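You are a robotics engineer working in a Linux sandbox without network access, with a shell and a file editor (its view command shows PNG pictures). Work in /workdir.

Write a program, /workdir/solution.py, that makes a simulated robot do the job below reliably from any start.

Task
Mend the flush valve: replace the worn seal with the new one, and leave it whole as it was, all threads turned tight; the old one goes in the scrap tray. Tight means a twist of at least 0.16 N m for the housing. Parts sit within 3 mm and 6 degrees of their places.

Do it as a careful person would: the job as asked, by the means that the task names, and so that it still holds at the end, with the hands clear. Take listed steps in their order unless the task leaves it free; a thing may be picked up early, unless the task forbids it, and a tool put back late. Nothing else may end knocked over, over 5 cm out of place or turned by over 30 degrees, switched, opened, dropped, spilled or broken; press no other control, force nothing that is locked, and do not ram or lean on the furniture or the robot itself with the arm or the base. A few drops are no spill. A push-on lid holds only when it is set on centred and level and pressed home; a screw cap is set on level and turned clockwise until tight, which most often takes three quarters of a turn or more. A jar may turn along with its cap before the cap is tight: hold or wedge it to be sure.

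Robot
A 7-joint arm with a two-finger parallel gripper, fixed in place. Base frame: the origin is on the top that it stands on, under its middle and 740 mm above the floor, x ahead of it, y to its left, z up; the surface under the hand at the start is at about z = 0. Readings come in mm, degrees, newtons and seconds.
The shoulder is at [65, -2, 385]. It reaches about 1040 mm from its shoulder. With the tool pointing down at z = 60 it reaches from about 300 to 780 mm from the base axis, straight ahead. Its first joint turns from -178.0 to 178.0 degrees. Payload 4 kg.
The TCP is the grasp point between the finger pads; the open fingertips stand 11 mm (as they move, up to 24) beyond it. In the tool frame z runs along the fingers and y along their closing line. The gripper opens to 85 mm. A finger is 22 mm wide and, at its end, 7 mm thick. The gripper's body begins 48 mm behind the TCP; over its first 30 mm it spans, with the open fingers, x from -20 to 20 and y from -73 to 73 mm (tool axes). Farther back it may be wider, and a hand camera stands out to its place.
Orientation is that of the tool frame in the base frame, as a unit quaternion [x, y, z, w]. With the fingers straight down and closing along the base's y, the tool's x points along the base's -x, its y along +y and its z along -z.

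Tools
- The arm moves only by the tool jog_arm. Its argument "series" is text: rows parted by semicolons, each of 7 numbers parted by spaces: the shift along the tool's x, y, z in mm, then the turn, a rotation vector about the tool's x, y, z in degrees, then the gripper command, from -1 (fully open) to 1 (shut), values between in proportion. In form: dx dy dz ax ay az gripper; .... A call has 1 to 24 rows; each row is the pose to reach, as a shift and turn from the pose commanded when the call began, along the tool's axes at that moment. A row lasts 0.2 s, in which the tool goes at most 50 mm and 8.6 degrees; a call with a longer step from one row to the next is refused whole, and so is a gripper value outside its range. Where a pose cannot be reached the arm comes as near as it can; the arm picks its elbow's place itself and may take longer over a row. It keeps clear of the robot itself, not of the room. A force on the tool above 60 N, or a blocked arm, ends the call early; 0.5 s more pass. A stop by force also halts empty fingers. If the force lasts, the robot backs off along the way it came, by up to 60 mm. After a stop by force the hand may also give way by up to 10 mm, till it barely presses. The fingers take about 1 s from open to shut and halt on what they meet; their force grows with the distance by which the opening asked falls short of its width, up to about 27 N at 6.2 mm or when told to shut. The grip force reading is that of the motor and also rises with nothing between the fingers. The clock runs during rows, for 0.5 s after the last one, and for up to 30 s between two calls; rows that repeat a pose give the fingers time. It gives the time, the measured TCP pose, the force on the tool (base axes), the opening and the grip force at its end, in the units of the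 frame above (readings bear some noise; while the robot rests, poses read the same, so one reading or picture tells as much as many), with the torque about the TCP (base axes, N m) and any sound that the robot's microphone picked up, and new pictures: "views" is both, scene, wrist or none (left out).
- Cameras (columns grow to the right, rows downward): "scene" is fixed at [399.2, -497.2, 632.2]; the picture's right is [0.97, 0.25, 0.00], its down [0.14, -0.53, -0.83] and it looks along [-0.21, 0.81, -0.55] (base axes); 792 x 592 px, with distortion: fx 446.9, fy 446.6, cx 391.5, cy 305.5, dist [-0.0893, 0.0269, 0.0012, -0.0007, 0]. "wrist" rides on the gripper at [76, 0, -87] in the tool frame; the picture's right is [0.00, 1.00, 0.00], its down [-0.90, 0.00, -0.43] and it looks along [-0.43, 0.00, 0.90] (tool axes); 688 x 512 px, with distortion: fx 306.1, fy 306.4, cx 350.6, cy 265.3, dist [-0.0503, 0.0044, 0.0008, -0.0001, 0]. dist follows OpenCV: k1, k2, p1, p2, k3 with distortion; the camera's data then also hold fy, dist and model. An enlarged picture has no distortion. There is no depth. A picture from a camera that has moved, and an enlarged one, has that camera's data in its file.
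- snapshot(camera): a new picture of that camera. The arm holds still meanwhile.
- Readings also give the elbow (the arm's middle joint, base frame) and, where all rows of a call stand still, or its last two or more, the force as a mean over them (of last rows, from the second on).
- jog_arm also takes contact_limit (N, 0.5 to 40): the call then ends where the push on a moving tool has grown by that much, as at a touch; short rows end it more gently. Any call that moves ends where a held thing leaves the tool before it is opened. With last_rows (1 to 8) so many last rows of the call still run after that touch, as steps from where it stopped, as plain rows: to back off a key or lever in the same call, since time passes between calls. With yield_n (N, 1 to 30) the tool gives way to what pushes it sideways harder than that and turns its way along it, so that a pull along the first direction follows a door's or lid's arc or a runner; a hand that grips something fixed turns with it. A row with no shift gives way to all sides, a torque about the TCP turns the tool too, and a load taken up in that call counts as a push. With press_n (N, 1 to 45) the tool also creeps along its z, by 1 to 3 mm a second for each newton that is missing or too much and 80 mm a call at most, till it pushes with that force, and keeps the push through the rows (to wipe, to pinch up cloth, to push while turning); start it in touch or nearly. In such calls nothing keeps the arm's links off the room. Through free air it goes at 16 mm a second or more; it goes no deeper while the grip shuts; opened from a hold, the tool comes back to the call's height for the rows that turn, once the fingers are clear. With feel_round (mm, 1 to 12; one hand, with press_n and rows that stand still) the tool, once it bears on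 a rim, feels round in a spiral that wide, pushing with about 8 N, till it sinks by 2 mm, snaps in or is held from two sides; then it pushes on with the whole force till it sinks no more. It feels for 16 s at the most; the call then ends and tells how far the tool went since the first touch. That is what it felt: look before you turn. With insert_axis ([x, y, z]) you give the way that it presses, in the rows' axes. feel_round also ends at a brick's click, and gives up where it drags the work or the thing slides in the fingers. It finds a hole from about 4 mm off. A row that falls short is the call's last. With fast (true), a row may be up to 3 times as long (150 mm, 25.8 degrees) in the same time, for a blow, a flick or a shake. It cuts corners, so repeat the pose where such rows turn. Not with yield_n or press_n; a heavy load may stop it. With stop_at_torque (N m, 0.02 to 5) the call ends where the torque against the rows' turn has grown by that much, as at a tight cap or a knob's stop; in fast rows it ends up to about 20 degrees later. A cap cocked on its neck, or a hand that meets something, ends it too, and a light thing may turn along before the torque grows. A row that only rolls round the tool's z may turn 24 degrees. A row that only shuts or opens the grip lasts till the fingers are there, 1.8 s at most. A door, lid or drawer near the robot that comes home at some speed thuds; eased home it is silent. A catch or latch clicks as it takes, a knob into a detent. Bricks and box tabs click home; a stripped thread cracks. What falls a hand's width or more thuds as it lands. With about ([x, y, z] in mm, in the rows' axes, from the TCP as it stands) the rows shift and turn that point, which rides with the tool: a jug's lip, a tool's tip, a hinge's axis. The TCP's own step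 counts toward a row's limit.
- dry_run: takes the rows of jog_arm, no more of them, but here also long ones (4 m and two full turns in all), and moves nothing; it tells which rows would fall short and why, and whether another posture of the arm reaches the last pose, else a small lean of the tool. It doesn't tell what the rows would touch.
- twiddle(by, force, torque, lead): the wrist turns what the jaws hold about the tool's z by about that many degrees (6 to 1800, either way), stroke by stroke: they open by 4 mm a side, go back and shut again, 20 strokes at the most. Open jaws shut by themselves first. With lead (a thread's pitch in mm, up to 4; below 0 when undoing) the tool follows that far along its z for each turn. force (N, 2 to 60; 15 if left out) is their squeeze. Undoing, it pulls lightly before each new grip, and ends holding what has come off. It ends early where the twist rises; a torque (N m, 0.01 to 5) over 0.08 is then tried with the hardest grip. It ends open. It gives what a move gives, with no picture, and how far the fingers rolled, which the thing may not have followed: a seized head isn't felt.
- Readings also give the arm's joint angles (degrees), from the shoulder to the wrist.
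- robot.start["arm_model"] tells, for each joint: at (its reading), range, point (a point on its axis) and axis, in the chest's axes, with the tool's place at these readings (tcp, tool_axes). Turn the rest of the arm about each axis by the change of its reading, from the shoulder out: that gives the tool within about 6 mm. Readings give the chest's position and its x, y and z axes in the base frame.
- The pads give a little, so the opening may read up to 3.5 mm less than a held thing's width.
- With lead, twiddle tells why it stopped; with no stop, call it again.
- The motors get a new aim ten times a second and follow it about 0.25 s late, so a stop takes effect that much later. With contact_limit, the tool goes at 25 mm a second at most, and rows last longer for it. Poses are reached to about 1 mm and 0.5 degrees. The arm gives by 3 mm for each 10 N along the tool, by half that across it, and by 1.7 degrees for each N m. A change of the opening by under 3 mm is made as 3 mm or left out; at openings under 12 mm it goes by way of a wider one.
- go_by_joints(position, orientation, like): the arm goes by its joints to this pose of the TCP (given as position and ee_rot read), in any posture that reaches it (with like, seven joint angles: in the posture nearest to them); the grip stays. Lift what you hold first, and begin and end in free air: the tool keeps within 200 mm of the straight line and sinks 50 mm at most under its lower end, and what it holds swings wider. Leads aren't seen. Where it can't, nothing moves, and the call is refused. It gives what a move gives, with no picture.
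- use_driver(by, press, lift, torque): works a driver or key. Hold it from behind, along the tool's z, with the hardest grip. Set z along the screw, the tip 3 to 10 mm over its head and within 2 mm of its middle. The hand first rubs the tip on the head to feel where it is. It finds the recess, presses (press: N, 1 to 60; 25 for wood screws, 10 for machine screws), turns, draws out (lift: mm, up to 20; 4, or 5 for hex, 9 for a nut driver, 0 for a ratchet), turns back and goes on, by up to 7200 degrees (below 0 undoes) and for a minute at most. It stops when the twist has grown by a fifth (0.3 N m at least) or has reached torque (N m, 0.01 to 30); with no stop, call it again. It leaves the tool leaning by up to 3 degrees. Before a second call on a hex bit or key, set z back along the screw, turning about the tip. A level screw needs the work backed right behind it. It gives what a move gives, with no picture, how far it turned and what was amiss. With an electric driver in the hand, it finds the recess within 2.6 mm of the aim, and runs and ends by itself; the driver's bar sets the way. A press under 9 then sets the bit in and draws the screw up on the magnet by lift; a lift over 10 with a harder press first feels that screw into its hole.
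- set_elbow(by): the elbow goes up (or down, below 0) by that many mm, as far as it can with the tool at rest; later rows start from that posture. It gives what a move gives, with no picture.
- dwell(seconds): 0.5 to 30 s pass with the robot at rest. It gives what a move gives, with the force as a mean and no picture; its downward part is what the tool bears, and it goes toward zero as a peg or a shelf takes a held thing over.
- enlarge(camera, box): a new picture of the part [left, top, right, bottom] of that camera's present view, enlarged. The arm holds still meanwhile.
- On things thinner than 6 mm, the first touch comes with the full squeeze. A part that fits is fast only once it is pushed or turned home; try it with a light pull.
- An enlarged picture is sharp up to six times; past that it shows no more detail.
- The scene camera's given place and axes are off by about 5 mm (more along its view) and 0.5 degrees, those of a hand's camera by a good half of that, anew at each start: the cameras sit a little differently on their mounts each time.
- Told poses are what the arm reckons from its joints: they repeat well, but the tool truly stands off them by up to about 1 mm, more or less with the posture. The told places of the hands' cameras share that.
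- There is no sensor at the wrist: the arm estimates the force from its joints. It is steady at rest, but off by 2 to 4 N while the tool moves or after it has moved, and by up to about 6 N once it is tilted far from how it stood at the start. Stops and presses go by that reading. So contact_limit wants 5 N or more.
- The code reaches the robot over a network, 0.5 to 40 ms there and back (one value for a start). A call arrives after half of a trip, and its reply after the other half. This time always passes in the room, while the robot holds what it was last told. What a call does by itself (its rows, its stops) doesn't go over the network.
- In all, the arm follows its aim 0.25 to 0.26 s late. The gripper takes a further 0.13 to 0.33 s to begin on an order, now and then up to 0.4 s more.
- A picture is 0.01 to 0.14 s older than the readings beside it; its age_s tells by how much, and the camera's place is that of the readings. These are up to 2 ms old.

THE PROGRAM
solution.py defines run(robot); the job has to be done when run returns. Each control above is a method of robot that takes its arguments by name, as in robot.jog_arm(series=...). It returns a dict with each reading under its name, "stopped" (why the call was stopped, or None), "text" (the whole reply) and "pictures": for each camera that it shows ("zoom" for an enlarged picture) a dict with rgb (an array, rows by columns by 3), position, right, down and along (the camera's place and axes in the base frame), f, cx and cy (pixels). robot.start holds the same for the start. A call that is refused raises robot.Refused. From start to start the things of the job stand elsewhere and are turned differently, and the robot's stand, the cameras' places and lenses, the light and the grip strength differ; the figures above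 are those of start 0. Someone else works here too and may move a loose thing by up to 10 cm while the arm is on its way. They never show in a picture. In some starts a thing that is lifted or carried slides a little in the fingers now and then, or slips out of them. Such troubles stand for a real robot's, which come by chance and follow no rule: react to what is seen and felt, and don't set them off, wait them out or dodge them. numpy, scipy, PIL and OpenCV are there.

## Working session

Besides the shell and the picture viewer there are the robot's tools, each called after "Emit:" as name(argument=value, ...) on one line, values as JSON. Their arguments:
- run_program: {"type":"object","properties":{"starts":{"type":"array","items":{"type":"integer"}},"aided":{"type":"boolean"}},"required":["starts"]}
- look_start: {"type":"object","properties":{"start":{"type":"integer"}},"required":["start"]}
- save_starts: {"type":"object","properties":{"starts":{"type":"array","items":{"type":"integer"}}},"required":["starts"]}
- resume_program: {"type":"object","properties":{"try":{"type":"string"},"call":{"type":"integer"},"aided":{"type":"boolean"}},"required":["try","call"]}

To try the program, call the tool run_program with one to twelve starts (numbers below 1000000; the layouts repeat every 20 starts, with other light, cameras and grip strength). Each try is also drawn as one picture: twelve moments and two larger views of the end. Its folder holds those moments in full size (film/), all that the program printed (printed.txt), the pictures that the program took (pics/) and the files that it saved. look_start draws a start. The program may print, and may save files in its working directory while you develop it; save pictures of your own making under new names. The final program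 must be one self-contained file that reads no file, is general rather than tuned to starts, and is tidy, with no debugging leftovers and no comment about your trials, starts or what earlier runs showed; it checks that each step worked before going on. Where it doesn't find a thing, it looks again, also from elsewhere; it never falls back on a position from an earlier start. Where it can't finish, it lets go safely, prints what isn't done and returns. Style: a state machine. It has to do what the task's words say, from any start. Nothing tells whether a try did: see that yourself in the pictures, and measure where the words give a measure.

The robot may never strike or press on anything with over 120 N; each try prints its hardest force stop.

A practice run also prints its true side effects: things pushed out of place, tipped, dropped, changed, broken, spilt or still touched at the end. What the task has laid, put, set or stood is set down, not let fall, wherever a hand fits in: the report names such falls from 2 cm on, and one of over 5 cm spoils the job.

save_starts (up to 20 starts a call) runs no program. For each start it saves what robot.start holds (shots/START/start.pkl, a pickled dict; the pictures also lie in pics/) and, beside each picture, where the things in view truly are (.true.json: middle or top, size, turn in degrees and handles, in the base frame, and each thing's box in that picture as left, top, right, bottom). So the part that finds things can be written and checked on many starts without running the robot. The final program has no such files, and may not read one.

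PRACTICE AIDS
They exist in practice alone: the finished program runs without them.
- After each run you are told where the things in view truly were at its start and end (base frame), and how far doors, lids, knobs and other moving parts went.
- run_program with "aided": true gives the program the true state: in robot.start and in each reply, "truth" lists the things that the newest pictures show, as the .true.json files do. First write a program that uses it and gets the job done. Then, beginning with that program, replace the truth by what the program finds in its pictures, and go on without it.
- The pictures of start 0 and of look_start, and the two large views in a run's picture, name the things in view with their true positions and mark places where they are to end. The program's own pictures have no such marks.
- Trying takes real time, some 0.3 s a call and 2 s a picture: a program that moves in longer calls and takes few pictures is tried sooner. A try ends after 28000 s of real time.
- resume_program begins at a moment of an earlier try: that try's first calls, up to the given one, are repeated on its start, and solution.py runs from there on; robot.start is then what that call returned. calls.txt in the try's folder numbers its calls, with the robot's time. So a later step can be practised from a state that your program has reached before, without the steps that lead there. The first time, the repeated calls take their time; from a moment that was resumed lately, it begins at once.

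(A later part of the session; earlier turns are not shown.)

View /tmp/c.png

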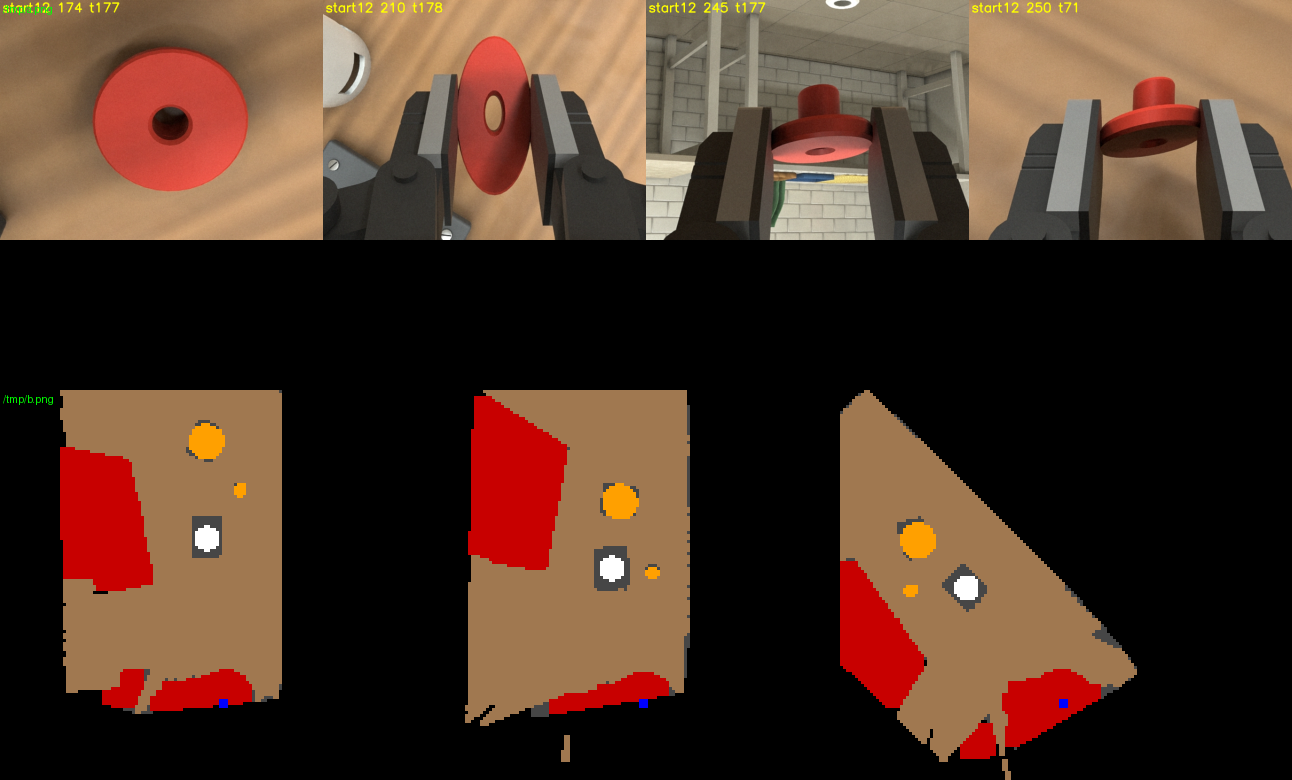

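```bash
cd /workdir; ls; wc -l src/*; cat build.sh; cat dev/hook.py
```

```text
build.sh
dev
mk.sh
mont.py
pics
pr.sh
runs
shots
solution.py
src
start0
  104 src/00_head.py
   99 src/10_vision.py
  200 src/15_shapes.py
   85 src/17_eyes.py
  144 src/20_bench.py
  143 src/30_arm.py
  586 src/40_job.py
 1361 total
#!/bin/bash
# build.sh [dev [inject tuple]]
if [ "$1" = dev ]; then cat src/[0-8]*.py <(echo "INJECT=${2:-None}") dev/hook.py > solution.py; else cat src/[0-8]*.py > solution.py; fi
python3 -c "import ast;ast.parse(open('/workdir/solution.py').read())"


# ---- dev hook
import builtins, pickle, traceback, time as _time
LOG=open('log.txt','w')
def log(*a): builtins.print(*a,file=LOG,flush=True)
def print(*a): builtins.print(' '.join(map(str,a))[:70]); log('PRINT',*a)
np.set_printoptions(precision=1,suppress=True,floatmode='fixed')
class Spy:
    def __init__(s,r):
        s.r=r; s.start=r.start; s.Refused=r.Refused; s.T={}; s.n=0; s.z=-1; s.upd(r.start)
    def upd(s,x):
        for t in x.get('truth',[]) or []: s.T[t['name']]=t
    def __getattr__(s,name):
        def call(**kw):
            x=getattr(s.r,name)(**kw); s.n+=1; s.upd(x); s.z+=name=='enlarge'
            if name=='twiddle': log('   twiddle',s.n,kw.get('by'),x.get('fingers rolled'),x['stopped'],x['position'],x['grip_width'])
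            elif name=='jog_arm' and (x['stopped'] or 'out of reach' in x['text']): log('   !',s.n,x['time'],x['position'],(x['stopped'] or x['text'][:200]).replace("the force on the tool changed","F")[:(20 if "force on the tool changed" in (x["stopped"] or "") else 90)],x['grip_width'])
            elif name=='go_by_joints': log('   by joints',x['joint angles'],x['stopped'])
            elif name=='dry_run' and 'short' in x['text']: log('   dry',x['text'][17:100])
            if 'sound' in x: log('   SOUND',s.n,x['sound'])
            return x
        return call
def truth(part):
    t=SPY.T.get(part.name if part is not TRAY else 'scrap')
    if not t: return None
    return np.array(t.get('centre') or t.get('top'),float),t.get('tilt'),t.get('yaw')
_fit=fit
def fit(view,part,guess,*a,**k):
    pose,found=_fit(view,part,guess,*a,**k); t=truth(part)
    c=pose.point(part.height/2)
    log('   fit',SPY.n,part.name,c,'moved',c-guess.point(part.height/2),'tilt %.1f az %.0f found %.2f ov %.2f'%(pose.tilt,azimuth(pose.axis),found,overlap(view,part,pose,view.hidden)),*(('err',c-t[0],t[1:]) if t else ()))
    FITS.append(dict(n=SPY.n,z=SPY.z,part=part.name,guess=vars(guess),pose=vars(pose),args=a,mount=JOB.eyes.mounts['wrist'],tint=view.tint,P=JOB.arm.position,Q=JOB.arm.rotation.as_quat(),w=JOB.arm.width,truth=t,state=STATE[0]))
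    return pose,found
FITS=[]; STATE=['']
def _wrap(name):
    f=getattr(Job,name)
    def g(self):
        a=self.arm; STATE[0]=name
        log('[%s]'%name,SPY.n,'t=%s'%a.reply['time'],self.steps[0][0].name if self.steps else '',a.position,'w',a.width,'j7',a.reply['joint angles'][6])
        r=f(self)
        if name=='calibrate': log('   mount',np.array2string(self.eyes.mounts['wrist'],precision=2),'valve',self.bench.valve)
        if name=='survey':
            log('   found',{p.name:q.foot for p,q in self.bench.poses.items() if p in (TRAY,NEW_SEAL)},truth(TRAY),truth(NEW_SEAL))
            pickle.dump(dict(bare=self.bench.bare,valve=self.bench.valve,poses={p.name:q.foot for p,q in self.bench.poses.items()}),open('bench.pkl','wb'))
        return r
    setattr(Job,name,g)
for _s in State:
    if _s is not State.DONE: _wrap(_s.name.lower())

# fault injection: (step index, share of the way) drawn from the start's readings
DROP=None
_travel=Job.travel
def travel(self,position,rotation):
    global DROP
    if DROP and self.held and len(STEPS)-len(self.steps)==DROP[0] and not self.detour:
        a=self.arm; share=DROP[1]; DROP=None
        h=self.rise_for(position,rotation); h=max(h,position[2]); P0=a.position
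        d1=np.linalg.norm((position-P0)[:2]); d2=h-position[2]; s=share*(d1+d2)
        if s>d1: a.move(at(position,h),rotation,CARRY_STEP); L=a.line(position,rotation,CARRY_STEP); k=int((s-d1)/d2*len(L))
        else: L=a.line(at(position,h),rotation,CARRY_STEP); k=int(s/d1*len(L))
        L=L[:k+1][-20:] if k<20 else L[:20]
        rows=a.series(L).split(';'); a.opening=min(a.width+14,85); op=a.series(L).split(';')
        k=max(len(rows)-3,0); a.reply=self.robot.jog_arm(series=';'.join(rows[:k]+op[k:]+op[-1:]*3))
        log('   DROPPED',self.part.name,a.position); builtins.print('DROPPED',self.part.name,a.position)
        raise Slip('injected')
    return _travel(self,position,rotation)
Job.travel=travel
def run(robot):
    global DROP,SPY,JOB,STEPS
    if INJECT:
        g=np.random.default_rng(int(robot.start['pictures']['wrist']['rgb'].sum())+INJECT[0]); DROP=(g.choice(INJECT[1]),g.uniform(*INJECT[2]))
        if len(INJECT)>3:
            STEPS=STEPS[:DROP[0]+1]
    SPY=Spy(robot); JOB=Job(SPY); t0=_time.process_time()
    try:
        JOB.run()
        if JOB.steps: robot.dwell(seconds=6)
    except Exception: log(traceback.format_exc()); raise
    finally: pickle.dump(FITS,open('fits.pkl','wb')); log('cpu',_time.process_time()-t0)
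```

```bash
cd /workdir; cat src/00_head.py src/40_job.py
```

```text
"""Replaces the worn seal of a flush valve.

The overflow sleeve, the housing and the piston with its floats come off in turn and are stood on
the bench. The worn seal goes into the scrap tray, the new one onto the pin, and the valve is built
up again. Lengths are in mm and angles in degrees, in the robot's base frame.
"""
from contextlib import suppress
from dataclasses import dataclass, field, replace
from enum import Enum, auto
from itertools import chain, islice, product

import cv2
import numpy as np
from scipy import ndimage
from scipy.optimize import least_squares
from scipy.spatial.transform import Rotation as Rot

UP = np.array([0.0, 0.0, 1.0])
FLIP = Rot.from_quat([1, 0, 0, 0])
WORK_RANGE = (160.0, 1050.0)    # distances from the robot at which things are looked for
SHOULDER = np.array([60.0, 0.0, 385.0])
WRIST_RANGE = (275.0, 695.0)    # distances from the shoulder at which the wrist does well
HAND_LENGTH = 305.0             # from the wrist to the TCP
DOWN_REACH = (315.0, 750.0)     # outside these distances the tool has to lean
MOST_LEAN = 62.0                # of the tool, close over the bench
LEAST_OVERLAP = 0.42            # of a colour with a silhouette, for a thing to count as seen
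LEAST_CONTOUR = 0.40            # share of a contour that a fit has to find
CLEAR_EDGE = 0.07               # change in log brightness that makes an edge
FULL_OPENING = 85.0
TOUCH = 6.0                     # N
TIGHT = 0.45                    # N m at the wrist, well over the 0.16 that the housing needs
PITCH = 4.0                     # of the housing's thread
THREAD = 6.0                    # how far the housing goes down on it
LOOK = 45.0                     # height of the TCP over a part for a close look
SIDE_ROOM = 12.0
HEAD_ROOM = 12.0
TALL = 280.0                    # height taken for whatever else stands on the bench
SHELF = 210.0                   # depth of the strip along the wall that the hand keeps out of
ROBOT_FOOT = (230.0, 130.0)     # radius and height of what the robot stands on
FREE_STEP = 45.0                # per row
CARRY_STEP = 20.0               # per row, with a part in the hand
MOST_TRIES = 12                 # per step
DARK_OFFSET = 6.0
WOOD_TINT = np.log([170.0, 125.0, 90.0])

# Tests on brightness and on the log ratios u (red to green) and v (blue to green).
COLOURS = {
    "wood": lambda light, u, v: np.minimum.reduce(
        [0.15 - np.hypot(u, v), 0.2 * (0.8 + light), 0.2 * (0.5 - light)]),
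    "yellow": lambda light, u, v: np.minimum(-v - np.maximum(2 * u, -u - 0.2) - 0.25, 2.0 + light),
    "red": lambda light, u, v: np.minimum(u + np.minimum(v, 0.2) - 0.3, u - 0.2),
    "orange": lambda light, u, v: np.minimum(np.minimum(u - 0.07, 0.02 - v), u - v - 0.26),
    "green": lambda light, u, v: -u - 0.55 - 0.5 * np.maximum(v - 0.45, 0),
    "floats": lambda light, u, v: np.maximum(-u - 0.55, v - 0.8),
    "pale": lambda light, u, v: np.minimum(v - u - 0.27, 0.5 * (light + 0.9)),
    "dark": lambda light, u, v: np.minimum(-light - 0.3, np.maximum(v - u - 0.2, -light - 1.3)),
}


@dataclass(frozen=True)
class Part:
    """A round part. Its heights count from its own foot."""
    name: str
    colour: str
    profile: tuple          # (radius, height) along the outside, from the foot up
    rims: tuple = ()        # further circles that show as edges on its top or on its foot
    mark: tuple = ()        # a colour, and a piece that has it throughout: tells top from foot
    coloured: tuple = ()    # the piece of the profile that has the colour, if not all of it
    loose: tuple = (0, 0)   # heights between which the profile has play
    seat: float = 0.0       # height of the foot when on the valve
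    grip: float = 0.0       # height of the TCP when held
    width: float = 0.0      # width where it is held
    squeeze: float = 0.0    # opening asked for to hold it
    falls: tuple = ()       # tilts at which it may come to rest when it falls over
    side_grip: float = 0.0  # height at which it is taken then

    @property
    def height(self):
        return self.profile[-1][1]

    @property
    def radius(self):
        return max(r for r, _ in self.profile)


SLEEVE = Part("overflow sleeve", "yellow", ((15, 0), (15, 39), (18.95, 43), (18.95, 48.9), (18, 50)),
              rims=((15.6, 50), (11.5, 46), (11.5, 0)), seat=149, grip=36, width=38,
              falls=(85, 180), side_grip=45)
HOUSING = Part("housing", "pale", ((29, 0), (29, 116.7), (26.8, 119)),
               rims=((11.6, 119), (26.8, 119), (25, 0)), mark=("pale", ((27, 82), (27, 106))),
               seat=30, grip=112, width=58, falls=(90, 180), side_grip=100)
PISTON = Part("piston", "floats",
              ((21, 0), (21, 9), (11, 9), (11, 46), (22, 46), (22, 91), (11, 91), (11, 136.6), (9.5, 138)),
              rims=((5.7, 138),), mark=("green", ((18, 77), (18, 91))), coloured=((22, 46), (22, 91)),
              loose=(45, 92), seat=46, grip=122, width=22, falls=(90,), side_grip=124)
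NEW_SEAL = Part("new seal", "red",
                ((22.7, 0), (23.4, 0.8), (23.4, 3.1), (22.6, 4), (9.5, 4), (9.5, 12.1), (8.8, 13)),
                rims=((5.5, 13), (5.5, 0)), seat=42, grip=29, width=19, squeeze=14.5, falls=(20, 160, 180), side_grip=2)
WORN_SEAL = replace(NEW_SEAL, name="worn seal", colour="dark", rims=(), squeeze=0.0)
SEALS = (NEW_SEAL, WORN_SEAL)
TRAY = Part("scrap tray", "orange", ((56, 0), (60, 26)))
TRAY_FLOOR = 4.0
BASE = Part("base", "pale", ((89, 0), (89, 12), (42, 12), (42, 30), (26, 30), (26, 42), (5, 42), (5, 70)))


# ---------------------------------------------------------------- the job

class Goal(Enum):
    BENCH = "on the bench"
    SCRAP = "in the scrap tray"
    VALVE = "on the valve"


class State(Enum):
    FIND_VALVE = auto()
    CALIBRATE = auto()
    SURVEY = auto()
    APPROACH = auto()
    GRASP = auto()
    UNSCREW = auto()
    LIFT = auto()
    CARRY = auto()
    SET_DOWN = auto()
    INSERT = auto()
    TIGHTEN = auto()
    RELEASE = auto()
    VERIFY = auto()
    NEXT_STEP = auto()
    RECOVER = auto()
    SEARCH = auto()
    GIVE_UP = auto()
    WITHDRAW = auto()
    DONE = auto()


STEPS = ((SLEEVE, Goal.BENCH), (HOUSING, Goal.BENCH), (PISTON, Goal.BENCH), (WORN_SEAL, Goal.SCRAP),
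         (NEW_SEAL, Goal.VALVE), (PISTON, Goal.VALVE), (HOUSING, Goal.VALVE), (SLEEVE, Goal.VALVE))

# Where trouble in a state leads, if not to RECOVER.
AFTER_TROUBLE = {State.FIND_VALVE: State.GIVE_UP, State.CALIBRATE: State.GIVE_UP, State.SURVEY: State.GIVE_UP,
                 State.GIVE_UP: State.WITHDRAW, State.WITHDRAW: State.DONE}


class Job:
    """The state machine. Each state has a method of its name, which gives the next state."""

    def __init__(self, robot):
        self.robot = robot
        self.arm = Arm(robot)
        self.eyes = Eyes(robot, self.arm)
        self.bench = Bench()
        self.steps = list(STEPS)    # those still to do, the present one first
        self.tries = 0              # fresh starts within the present step
        self.held = None            # pose of the part in the hand, in the tool frame
        self.slack = 0.0            # how much higher than that it may be
        self.gape = FULL_OPENING    # with which the fingers go round it
        self.target = np.zeros(3)   # the place under its middle that it is to rest on
        self.fallen = False         # whether it may be lying, or upside down
        self.dropped = False        # whether it has slipped out since it was last set down
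        self.detour = False         # whether it has to be put on the bench and taken anew
        self.avoided = []           # places on the bench that turned out to be taken
        self.misled = []            # places where the part seemed to be, but wasn't found

    def run(self):
        state = State.FIND_VALVE
        while state is not State.DONE:
            try:
                state = getattr(self, state.name.lower())()
            except (Trouble, self.robot.Refused) as trouble:
                print(f"{state.name.lower()}: {trouble}")
                if isinstance(trouble, Slip):
                    self.let_go(Pose(at(self.arm.position, 0.0)))
                    self.dropped = True
                state = AFTER_TROUBLE.get(state, State.RECOVER)

    @property
    def part(self):
        return self.steps[0][0]

    @property
    def goal(self):
        return Goal.BENCH if self.detour else self.steps[0][1]

    def again(self, state):
        """Counts a fresh start, and gives up after too many."""
        self.tries += 1
        return state if self.tries <= MOST_TRIES else State.GIVE_UP

    def in_place(self, pose):
        """Whether the part rests where it is to go. One that fell there is first set down anew."""
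        bench, part = self.bench, self.part
        if self.dropped and self.tries < MOST_TRIES / 2:
            return False
        if self.goal is Goal.SCRAP:
            return np.linalg.norm((pose.foot - bench.poses[TRAY].foot)[:2]) < 42
        if self.goal is Goal.BENCH:
            return pose.tilt < 6 and np.linalg.norm(pose.foot - self.target) < 20
        return pose.tilt < 4 and np.linalg.norm(pose.point(part.height) - bench.seated(part).point(part.height)) < 2.5

    def in_hand(self):
        return self.held.moved(self.arm.position, self.arm.rotation)

    def hold(self, pose):
        back = self.arm.rotation.inv()
        self.held = pose.moved(-back.apply(self.arm.position), back)

    def let_go(self, pose):
        self.bench.poses[self.part] = pose
        self.held, self.slack, self.dropped = None, 0.0, False

    # ------------------------------------------------------------ moving

    def discs(self, position, rotation, width):
        """The underside of the hand and of what it holds."""
        discs = hand_discs(position, rotation, width)
        if self.held is None:
            return discs
        return np.vstack([discs, part_discs(self.part, self.held.moved(position, rotation), -1)])

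    def rise_for(self, position, rotation):
        """Goes up until the way across to a pose is clear; gives the height that this takes."""
        arm = self.arm
        height = HEAD_ROOM + max(p[2] - self.bench.headroom(self.discs(p, r, arm.width))
                                 for p, r in arm.line(position, rotation, 10.0))
        if self.held is None and np.linalg.norm((position - arm.position)[:2]) > 30:
            height = max(height, PISTON.height + LOOK)
        if height > arm.position[2] + 2:
            arm.move(at(arm.position, height), step=CARRY_STEP if self.held else FREE_STEP)
        return height

    def travel(self, position, rotation):
        """Goes up as far as needed, across, and down."""
        step = CARRY_STEP if self.held else FREE_STEP
        height = self.rise_for(position, rotation)
        if height > position[2] + 2:
            self.arm.move(at(position, height), rotation, step)
        self.arm.move(position, rotation, step)

    def awkwardness(self, position, rotation):
        """How crowded the hand is in a pose, and how far the wrist is from where it does well."""
        bench = self.bench
        wrist = position - rotation.apply(HAND_LENGTH * UP)
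        stretch = np.linalg.norm(wrist - SHOULDER)
        overhang = rotation.apply(UP)[2] > -0.95 and bench.lookup(bench.to_edge, wrist) < 30
        return (bench.crowding(self.discs(position, rotation, self.gape), self.part)
                + 15 * abs(stretch - np.clip(stretch, *WRIST_RANGE)) + 400 * overhang)

    def handiest(self, options):
        """Of (position, rotation, cost) options, the least awkward pose that is in reach."""
        for position, rotation, _ in sorted(options, key=lambda o: o[2] + self.awkwardness(o[0], o[1])):
            if self.arm.reaches(position, rotation):
                return position, rotation
        raise Trouble(f"the {self.part.name} or its place is out of reach")

    def goal_places(self):
        """The places that the part may go to, the best first, each with a cost."""
        bench = self.bench
        if self.goal is Goal.VALVE:
            return [(at(bench.valve, self.part.seat), 0.0)]
        if self.goal is Goal.SCRAP:
            return [(at(bench.poses[TRAY].foot, TRAY_FLOOR), 0.0)]
        near, count = (self.arm.position, 8) if self.detour else (bench.valve, 1)
        return list(islice(bench.free_spots(self.part, near, self.avoided), count))

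    def top_grips(self, pose):
        """Ways to take a standing part, leaning only if need be. Each try favours another side."""
        part, options = self.part, []
        pinch = min(part.grip, part.height - 4)
        end = self.goal_places()[0][0] + part.grip * UP
        slant = turn_between(UP, pose.axis if pose.tilt > 6 else UP)
        for twist in range(-135, 136, 15):
            straight = pointing_down(pose.foot, twist, lean=0)
            cost = abs(twist - (0, 70, -70)[self.tries % 3]) + 0.3 * self.awkwardness(end, straight)
            for lean in (0,) if self.bench.on_valve(pose) else (0, -20, 20, -35, 35):
                rotation = slant * straight * Rot.from_euler("y", lean, degrees=True)
                position = pose.point(pinch) - rotation.apply((part.grip - pinch) * UP)
                options.append((position, rotation, cost + 700 * (lean != 0) + 5 * abs(lean)))
        return options

    def side_grips(self, pose):
        """Ways to take a fallen part. Only a tool that leans over its top can stand it up in one go."""
        part, options = self.part, []
        point = pose.point(part.side_grip if pose.tilt < 120 else min(part.side_grip, 15))
        floor = 26 + underside(part, pose) * (underside(part, pose) > 6)
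        leans = {45: 0, 30: 30, 0: 600, -25: 700} if pose.tilt < 120 else {48: 0, 35: 100}
        if part is WORN_SEAL:
            leans = {0: 0, 25: 100, -25: 100}
        for angle in [azimuth(pose.axis)] if pose.tilt < 150 else range(0, 360, 30):
            for lean, roll, twist in product(leans, (0,) if part in SEALS else (0, -15, 15), (0, 180)):
                rotation = about_z(angle) * Rot.from_euler("zyx", [twist, lean, roll], degrees=True) * FLIP
                out = UP - rotation.apply(UP)
                position = point + max(floor + abs(roll) / 2 - point[2], 0.0) * out / out[2]
                options.append((position, rotation, leans[lean] + 10 * abs(roll)))
        return options

    def tool_for(self, place, rotation):
        """The tool's pose, near this rotation, that rests the held part on a place, upright if it can."""
        bend = np.degrees(np.arccos(np.clip(-self.held.axis[2], -1, 1)))
        tilt = 0.0 if bend < MOST_LEAN + 6 else bend - MOST_LEAN if self.part in SEALS else self.part.falls[0]
        to_tool = turn_between(self.held.axis, -UP).as_rotvec()
        up = Rot.from_rotvec(to_tool * tilt / max(bend, 1e-6)).apply(self.held.axis)
        if self.goal is not Goal.SCRAP and not self.slack:
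            rotation = turn_between(rotation.apply(up), UP) * rotation
        pose = resting(self.part, place, rotation.apply(self.held.axis))
< truncated lines 305-395 >
...       self.bench.valve = self.spot_valve([view])
            if self.bench.valve is not None:
                self.bench.add(first["scene"])
                self.bench.add(view)
                return State.CALIBRATE
        raise Trouble("the valve is nowhere to be seen")

    def calibrate(self):
        """Measures the sleeve from several sides, which gives both the camera's mount and the valve's axis."""
        bench, sightings = self.bench, []
        top = SLEEVE.seat + SLEEVE.height
        for twist, height in ((0, 130), (-110, LOOK), (0, LOOK), (110, LOOK)):
            self.arm.move(at(bench.valve, top + height), pointing_down(bench.valve, twist))
            view = self.eyes.look()
            bench.add(view)
            for guess in search(view, SLEEVE, places_round(bench.valve, 40, SLEEVE.seat), UP, view.hidden)[:1]:
                view = self.eyes.close_up(SLEEVE, [guess])
                pose, found = fit(view, SLEEVE, guess, (5.0, 6.0, 0.3, 0.0))
                if found > 0.6:
                    sightings.append((view, pose.point(SLEEVE.height)))
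                    bench.valve = pose.foot[:2]
        if len(sightings) < 3:
            raise Trouble("the sleeve can't be measured")
        bench.valve = self.eyes.calibrate(sightings, top)
        bench.poses = {part: bench.seated(part) for part in (SLEEVE, HOUSING, PISTON, WORN_SEAL)}
        return State.SURVEY

    def survey(self):
        bench = self.bench
        for view in self.vantages(bench.valve):
            bench.add(view)
            for part in (TRAY, NEW_SEAL):
                if part not in bench.poses:
                    self.locate(view, part, bench.valve, 550)
            if TRAY in bench.poses and NEW_SEAL in bench.poses:
                bench.add(self.eyes.look("scene"))
                bench.survey(self.eyes.first["scene"].position)
                return State.APPROACH
        raise Trouble("the new seal or the scrap tray is nowhere to be seen")

    # ------------------------------------------------------------ states: taking a part

    def approach(self):
        """Goes over the part and measures it from there. It may already be where it is to go."""
        arm, bench, part = self.arm, self.bench, self.part
        self.detour, self.gape = False, part.width + (11 if part in SEALS else 24)
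        known = bench.poses[part]
        middle = known.point(part.height / 2)
        arm.open_to(FULL_OPENING)
        position, rotation = self.handiest(self.top_grips(Pose(at(middle, known.foot[2]))))
        top = known.foot[2] + part.height + 20 * self.fallen
        position = at(position, max(top, bench.valve_top() * bench.on_valve(known)) + LOOK)
        headroom = bench.headroom(self.discs(position, rotation, FULL_OPENING))
        self.travel(position + max(HEAD_ROOM - headroom, 0.0) * UP, rotation)
        if bench.on_valve(known):
            return State.GRASP
        view = self.eyes.look()
        self.anything_moved(view)
        poses = self.spot(view, part, middle, 130, self.fallen)
        if poses and np.linalg.norm((poses[0].point(part.height / 2) - middle)[:2]) > 25:
            bench.poses[part] = poses[0]
            return self.again(State.APPROACH)
        guesses = []
        for pose in poses:
            near = np.linalg.norm((pose.point(part.height / 2) - middle)[:2]) < 45
            if near and all(pose.axis @ other.axis < 0.95 for other in guesses):
                guesses.append(pose)
        freedom = (4.0, 5.0, 6.0, 0.0) if self.fallen else (4.0, 0.5, 0.5, 0.0)
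        pose = self.eyes.measure(part, guesses, freedom) if guesses else None
        if pose is None:
            self.misled += [middle] * self.fallen
            raise Trouble(f"the {part.name} isn't where it was")
        bench.poses[part] = pose
        return State.NEXT_STEP if self.in_place(pose) else State.GRASP

    def grasp(self):
        """Closes the fingers on the part. One that can't be taken along its axis needs a detour."""
        arm, bench, part = self.arm, self.bench, self.part
        pose = bench.poses[part]
        on_valve, standing = bench.on_valve(pose), pose.tilt < 45
        if not standing:
            self.gape = min(2 * part.radius + 24, FULL_OPENING)
        grip, rotation = self.handiest(self.top_grips(pose) if standing else self.side_grips(pose))
        self.detour = part is not WORN_SEAL and (pose.tilt > 6 or rotation.apply(UP)[2] > -0.995)
        way = pose.axis if standing and pose.tilt > 6 else UP
        over = grip + (part_discs(part, pose, 1)[:, 2].max() + 32 - grip[2]) * way
        self.travel(over, rotation)
        arm.open_to(self.gape)
        arm.settle(over, rotation)
        if standing and part in SEALS:
            arm.feel_to(grip - 8 * way, rotation)
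            if abs(arm.position[2] - grip[2] + 1) > (8 if self.fallen or self.detour else 4):
                raise Trouble(f"the fingers didn't come down on the {part.name}'s disc")
            arm.move(grip + ((arm.position - grip) @ way + (2.0 if on_valve else 0.8)) * way, rotation)
        elif arm.feel_to(grip, rotation) and arm.position[2] > grip[2] + (4 if standing else 14):
            raise Trouble(f"the fingers met something on their way to the {part.name}")
        if part is HOUSING and on_valve:
            return State.UNSCREW
        arm.open_to(part.squeeze if standing else 1.5 * part.radius * (part in SEALS))
        return State.LIFT

    def unscrew(self):
        """Loosens the housing, then turns it under a light pull until it lets itself be lifted."""
        arm, valve = self.arm, self.bench.valve
        height = self.bench.poses[HOUSING].foot[2] + HOUSING.grip
        if self.bench.poses[HOUSING].foot[2] < HOUSING.seat + 1.5:
            arm.settle(at(valve, height), arm.rotation)
            height += arm.twiddle(by=-340, force=25, lead=-PITCH) / 360 * PITCH
        for _ in range(4):
            arm.open_to(HOUSING.width + 16)
            arm.settle(at(valve, height), arm.rolled_to(-110))
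            arm.open_to(0.0)
            height = arm.position[2]
            arm.jog([(arm.position + 2 * UP, arm.rotation)])
            for _ in range(8):
                arm.move(arm.position + PITCH / 12 * UP, about_z(30) * arm.rotation)
                height += PITCH / 12
                if arm.position[2] > height + 1.2 and not arm.feel_to(arm.position + 10 * UP, limit=8):
                    self.bench.poses[HOUSING] = Pose(at(valve, arm.position[2] - HOUSING.grip))
                    return State.LIFT
        raise Trouble("the housing doesn't come off")

    def lift(self):
        """Checks the grip by its width, and lifts the part clear."""
        arm, bench, part = self.arm, self.bench, self.part
        pose = bench.poses[part]
        standing = pose.tilt < 45
        if arm.width < 12 or standing and abs(arm.width - part.width) > 5:
            raise Trouble(f"the fingers missed the {part.name}")
        self.hold(bench.poses.pop(part))
        self.held.foot[1] -= self.held.point(part.grip if standing else part.side_grip)[1]
        rise = HEAD_ROOM + max(bench.valve_top() - pose.foot[2], 0.0) * bench.on_valve(pose)
        arm.move(arm.position + rise * UP, step=CARRY_STEP)
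        return State.CARRY

    # ------------------------------------------------------------ states: putting it in its place

    def carry(self):
        """Takes the part low over its goal, and measures it in the fingers at both ends of the way."""
        bench = self.bench
        position, rotation = self.handiest(self.placings())
        middle = self.held.moved(position, rotation).point(self.part.height / 2)
        self.target = at(middle, self.goal_places()[0][0][2])
        over = {Goal.VALVE: bench.valve_top(), Goal.SCRAP: TRAY.height + 30, Goal.BENCH: 0.0}[self.goal]
        position = position + (over + HEAD_ROOM - self.target[2]) * UP
        for move in (self.rise_for, self.travel):
            move(position, rotation)
            self.check_grip()
            view = self.eyes.look()
            if self.anything_moved(view):
                return self.again(State.CARRY)
        if self.goal is Goal.SCRAP:
            views = chain([view], self.vantages(self.target))
            if not any(self.locate(view, TRAY, self.target, 250) for view in views):
                raise Trouble("the scrap tray is nowhere to be seen")
            self.target = at(bench.poses[TRAY].foot, TRAY_FLOOR)
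            if np.linalg.norm((self.target - self.in_hand().foot)[:2]) > 20:
                return self.again(State.CARRY)
        return State.INSERT if self.goal is Goal.VALVE else State.SET_DOWN

    def set_down(self):
        arm = self.arm
        position, rotation = self.tool_for(self.target, arm.rotation)
        arm.settle(at(position, arm.position[2]), rotation)
        arm.feel_to(position - (10 + self.slack) * UP, rotation)
        if arm.position[2] > position[2] + (10 if self.detour or self.goal is Goal.SCRAP else 3):
            self.avoided.append(self.target)
            return self.again(State.CARRY)
        return State.RELEASE

    def insert(self):
        """Lowers the part onto the valve, feeling round wherever it catches."""
        arm, part = self.arm, self.part
        rest = self.target + THREAD * (part is HOUSING) * UP
        position, rotation = self.tool_for(rest, arm.rotation)
        arm.settle(position + (self.bench.valve_top() + 2.5 - rest[2]) * UP, rotation)
        if part is NEW_SEAL:
            arm.feel_round(2.5)
        else:
            arm.feel_to(position - 4 * UP, rotation)
        for radius in (3, 4):
            if arm.position[2] > position[2] + 2.5:
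                arm.move(at(position, arm.position[2] + 2), rotation)
                arm.feel_round(radius)
        if arm.position[2] > position[2] + 2.5:
            raise Trouble(f"the {part.name} doesn't go home")
        return State.TIGHTEN if part is HOUSING else State.RELEASE

    def tighten(self):
        """Screws the housing down until a second go at the full torque no longer turns it."""
        arm, valve = self.arm, self.bench.valve
        arm.open_to(HOUSING.width + 16)
        self.let_go(self.bench.seated(HOUSING))
        arm.settle(at(valve, HOUSING.seat + THREAD + HOUSING.grip), arm.rolled_to(0))
        turned = 0.0
        for _ in range(4):
            more = arm.twiddle(by=700, force=20, lead=PITCH, torque=TIGHT)
            turned += more
            if "rose" in (arm.reply["stopped"] or "") and more < 25:
                if turned < 0.85 * THREAD / PITCH * 360:
                    raise Trouble("the housing binds before it is down")
                return State.RELEASE
        raise Trouble("the housing doesn't get tight")

    def release(self):
        arm, bench, part = self.arm, self.bench, self.part
        if self.held:
            pose = self.in_hand()
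            self.fallen = self.detour
            self.let_go(bench.seated(part) if self.goal is Goal.VALVE
                        else resting(part, at(pose.point(part.height / 2), self.target[2]), pose.axis))
        arm.open_to(self.gape)
        top = bench.valve_top() if self.goal is Goal.VALVE else self.target[2] + part.height
        arm.move(at(arm.position, max(top + LOOK, arm.position[2] + 30)), step=CARRY_STEP)
        arm.open_to(FULL_OPENING)
        return self.again(State.APPROACH) if self.detour else State.VERIFY

    def verify(self):
        """Looks whether the part is where it was put."""
        bench, part = self.bench, self.part
        if self.goal is Goal.SCRAP:
            right = self.locate(self.eyes.look(), part, self.target, 35, fallen=True)
        else:
            pose = self.eyes.measure(part, [bench.poses[part]], (1.5, 3.0, 1.5, 0.0))
            right = pose is not None and self.in_place(pose)
        if not right:
            raise Trouble(f"the {part.name} doesn't sit right {self.goal.value}")
        return State.NEXT_STEP

    def next_step(self):
        self.steps.pop(0)
        self.tries, self.fallen, self.dropped, self.misled = 0, False, False, []
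        self.target = np.zeros(3)
        return State.APPROACH if self.steps else State.WITHDRAW

    # ------------------------------------------------------------ states: when things go wrong, and the end

    def recover(self):
        """A part that is still held is put on the bench, to be taken anew. Any other is looked for."""
        arm = self.arm
        if self.again(State.RECOVER) is State.GIVE_UP:
            return State.GIVE_UP
        if self.held:
            if not self.slack:
                self.detour, self.slack = True, 40.0
                self.held.foot -= self.slack * arm.rotation.inv().apply(UP)
            return State.CARRY
        arm.open_to(FULL_OPENING if arm.position[2] > 100 else self.gape)
        arm.move(at(arm.position, max(arm.position[2], SLEEVE.seat + SLEEVE.height + LOOK)), step=CARRY_STEP)
        arm.open_to(FULL_OPENING)
        self.robot.dwell(seconds=4)
        return State.SEARCH

    def search(self):
        """Looks for the part on the valve, then all over the bench."""
        bench, part = self.bench, self.part
        self.detour = False
        last = bench.poses[part].point(part.height / 2)
        guesses = [Pose(at(bench.valve, part.seat + higher)) for higher in (0, 12, 24, 36)]
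        self.travel(at(bench.valve, SLEEVE.seat + SLEEVE.height + LOOK), pointing_down(bench.valve))
        if part in SEALS:
            self.travel(at(bench.valve, BASE.height + 2 * LOOK), pointing_down(bench.valve))
        pose = self.eyes.measure(part, guesses, (3.0, 5.0, 4.0, 0.0))
        if pose and bench.on_valve(pose):
            bench.poses[part], self.fallen = pose, False
            if self.goal is Goal.VALVE and part is not HOUSING and self.in_place(pose):
                bench.poses[part] = guesses[0]
                return State.NEXT_STEP
            return State.APPROACH
        self.fallen = True
        for view in self.vantages(last):
            self.anything_moved(view)
            for pose in self.spot(view, part, last, 800, fallen=True):
                if all(np.linalg.norm(pose.point(part.height / 2) - other) > 40 for other in self.misled):
                    bench.poses[part] = pose
                    return State.APPROACH
        if self.misled:
            self.misled = []
            return self.again(State.SEARCH)
        print(f"The {part.name} is nowhere to be seen.")
        return State.GIVE_UP

    def give_up(self):
        print("Not done:", "; ".join(f"{part.name} {goal.value}" for part, goal in self.steps))
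        if self.held:
            self.arm.feel_to(at(self.arm.position, 20.0))
        self.arm.open_to(FULL_OPENING)
        return State.WITHDRAW

    def withdraw(self):
        self.arm.move(at(self.arm.position, max(self.arm.position[2], TALL + 40)))
        return State.DONE


def run(robot):
    Job(robot).run()
```

```bash
cd /workdir; sed -n 195,300p src/40_job.py
```

```text
        tilt = 0.0 if bend < MOST_LEAN + 6 else bend - MOST_LEAN if self.part in SEALS else self.part.falls[0]
        to_tool = turn_between(self.held.axis, -UP).as_rotvec()
        up = Rot.from_rotvec(to_tool * tilt / max(bend, 1e-6)).apply(self.held.axis)
        if self.goal is not Goal.SCRAP and not self.slack:
            rotation = turn_between(rotation.apply(up), UP) * rotation
        pose = resting(self.part, place, rotation.apply(self.held.axis))
        return pose.foot - rotation.apply(self.held.foot), rotation

    def placings(self):
        """Ways to put the held part down. One that is laid on its side is to be easy to stand up."""
        options = []
        for (place, cost), turn in product(self.goal_places(), range(-180, 180, 20)):
            near = pointing_down(place, turn) if self.goal is Goal.SCRAP else about_z(turn) * self.arm.rotation
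            position, rotation = self.tool_for(place, near)
            pose = self.held.moved(position, rotation)
            if pose.tilt > 80 and self.detour:
                cost += min(self.awkwardness(p, r) for p, r, _ in self.side_grips(pose)[:2])
            options.append((position, rotation, cost + abs(turn)))
        return options

    # ------------------------------------------------------------ looking

    def vantages(self, xy):
        """Takes the hand from one high viewpoint round a place to the next, and gives the pictures."""
        arm = self.arm
        for outward, sideways in ((60, 0), (-90, 0), (0, -170), (0, 170), (230, 0)):
            spot = xy[:2] + about_z(azimuth(xy)).apply([outward, sideways, 0])[:2]
            position = at(self.bench.clear_of_shelf(unit(spot) * np.clip(np.linalg.norm(spot), 360, 670)), 430)
            arm.move(at(arm.position, max(arm.position[2], TALL + 60)))
            arm.run_line(position, pointing_down(position, lean=20 if outward > 0 else 0), FREE_STEP)
            if self.held is None:
                arm.raise_elbow()
            yield self.eyes.look(over_bench=self.bench.valve is None)
        yield self.eyes.look("scene")

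    def spot_valve(self, views):
        """The place at which the pictures best show the sleeve on the housing, or None."""
        def score(pose):
            housing = Pose(at(pose.foot, HOUSING.seat))
            return sum(overlap(view, SLEEVE, pose, view.hidden) * (1 + overlap(view, HOUSING, housing, view.hidden))
                       for view in views)

        places = places_round(np.zeros(2), WORK_RANGE[1], SLEEVE.seat)
        poses = [pose for view in views for pose in search(view, SLEEVE, places, UP, view.hidden)]
        best = max(poses, key=score, default=None)
        return best.foot[:2] if best and score(best) > LEAST_OVERLAP else None

    def spot(self, view, part, xy, reach, fallen=False):
        """The poses, likeliest first, in which a picture shows a part on the bench near a place."""
        places = self.bench.places(view, xy, reach, fallen)
        axes = [UP]
        for tilt in part.falls if fallen else ():
            axes += [heading(angle, tilt) for angle in range(0, 360, 15 if tilt < 180 else 360)]
        ignored = self.bench.covered(view, part)
        scored = [(overlap(view, part, pose, ignored), pose)
                  for axis in axes for pose in search(view, part, places, axis, ignored)]
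        return [pose for score, pose in sorted(scored, key=lambda s: -s[0]) if score > LEAST_OVERLAP]

    def locate(self, view, part, xy, reach, fallen=False):
        """Notes where a picture shows a part; tells whether it does."""
        poses = self.spot(view, part, xy, reach, fallen)
        if poses:
            self.bench.poses[part] = poses[0]
        return bool(poses)

    def anything_moved(self, view):
        """Looks anew for each loose thing whose place the picture shows empty; tells whether it found one."""
        moved = False
        for part, pose in list(self.bench.poses.items()):
            if part is not self.part and part is not WORN_SEAL and not self.bench.on_valve(pose):
                seen = silhouette(view, part.profile, pose) & ~self.bench.covered(view, part)
                if seen.sum() > 200 and (view.signal("wood")[seen] > 0).mean() > 0.4:
                    self.locate(view, part, pose.foot, 200, fallen=self.fallen)
                    moved |= np.linalg.norm(self.bench.poses[part].foot - pose.foot) > 15
        return moved

    def check_grip(self):
        """Measures how the part sits in the fingers."""
        part = self.part
        if self.arm.width < 10:
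            raise Slip(f"the {part.name} isn't in the fingers")
        if self.slack or part in SEALS and self.goal is not Goal.VALVE:
            return
        pose = self.eyes.measure(part, [self.in_hand()], (1.5, 2.5, 2.5, 0.05 * (part in SEALS)), 0.55)
        if pose is None:
            raise Trouble(f"the {part.name} has shifted in the fingers")
        self.hold(pose)

    # ------------------------------------------------------------ states: getting to know the bench

    def find_valve(self):
        first = self.eyes.first
        guess = self.spot_valve(list(first.values()))
        guesses = [300 * heading(angle)[:2] for angle in (0, 45, -45)]
        for xy in guesses if guess is None else [guess] + guesses:
            view = next(self.vantages(xy))
            self.bench.valve = self.spot_valve([view])
            if self.bench.valve is not None:
                self.bench.add(first["scene"])
                self.bench.add(view)
                return State.CALIBRATE
        raise Trouble("the valve is nowhere to be seen")

    def calibrate(self):
        """Measures the sleeve from several sides, which gives both the camera's mount and the valve's axis."""
        bench, sightings = self.bench, []
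```

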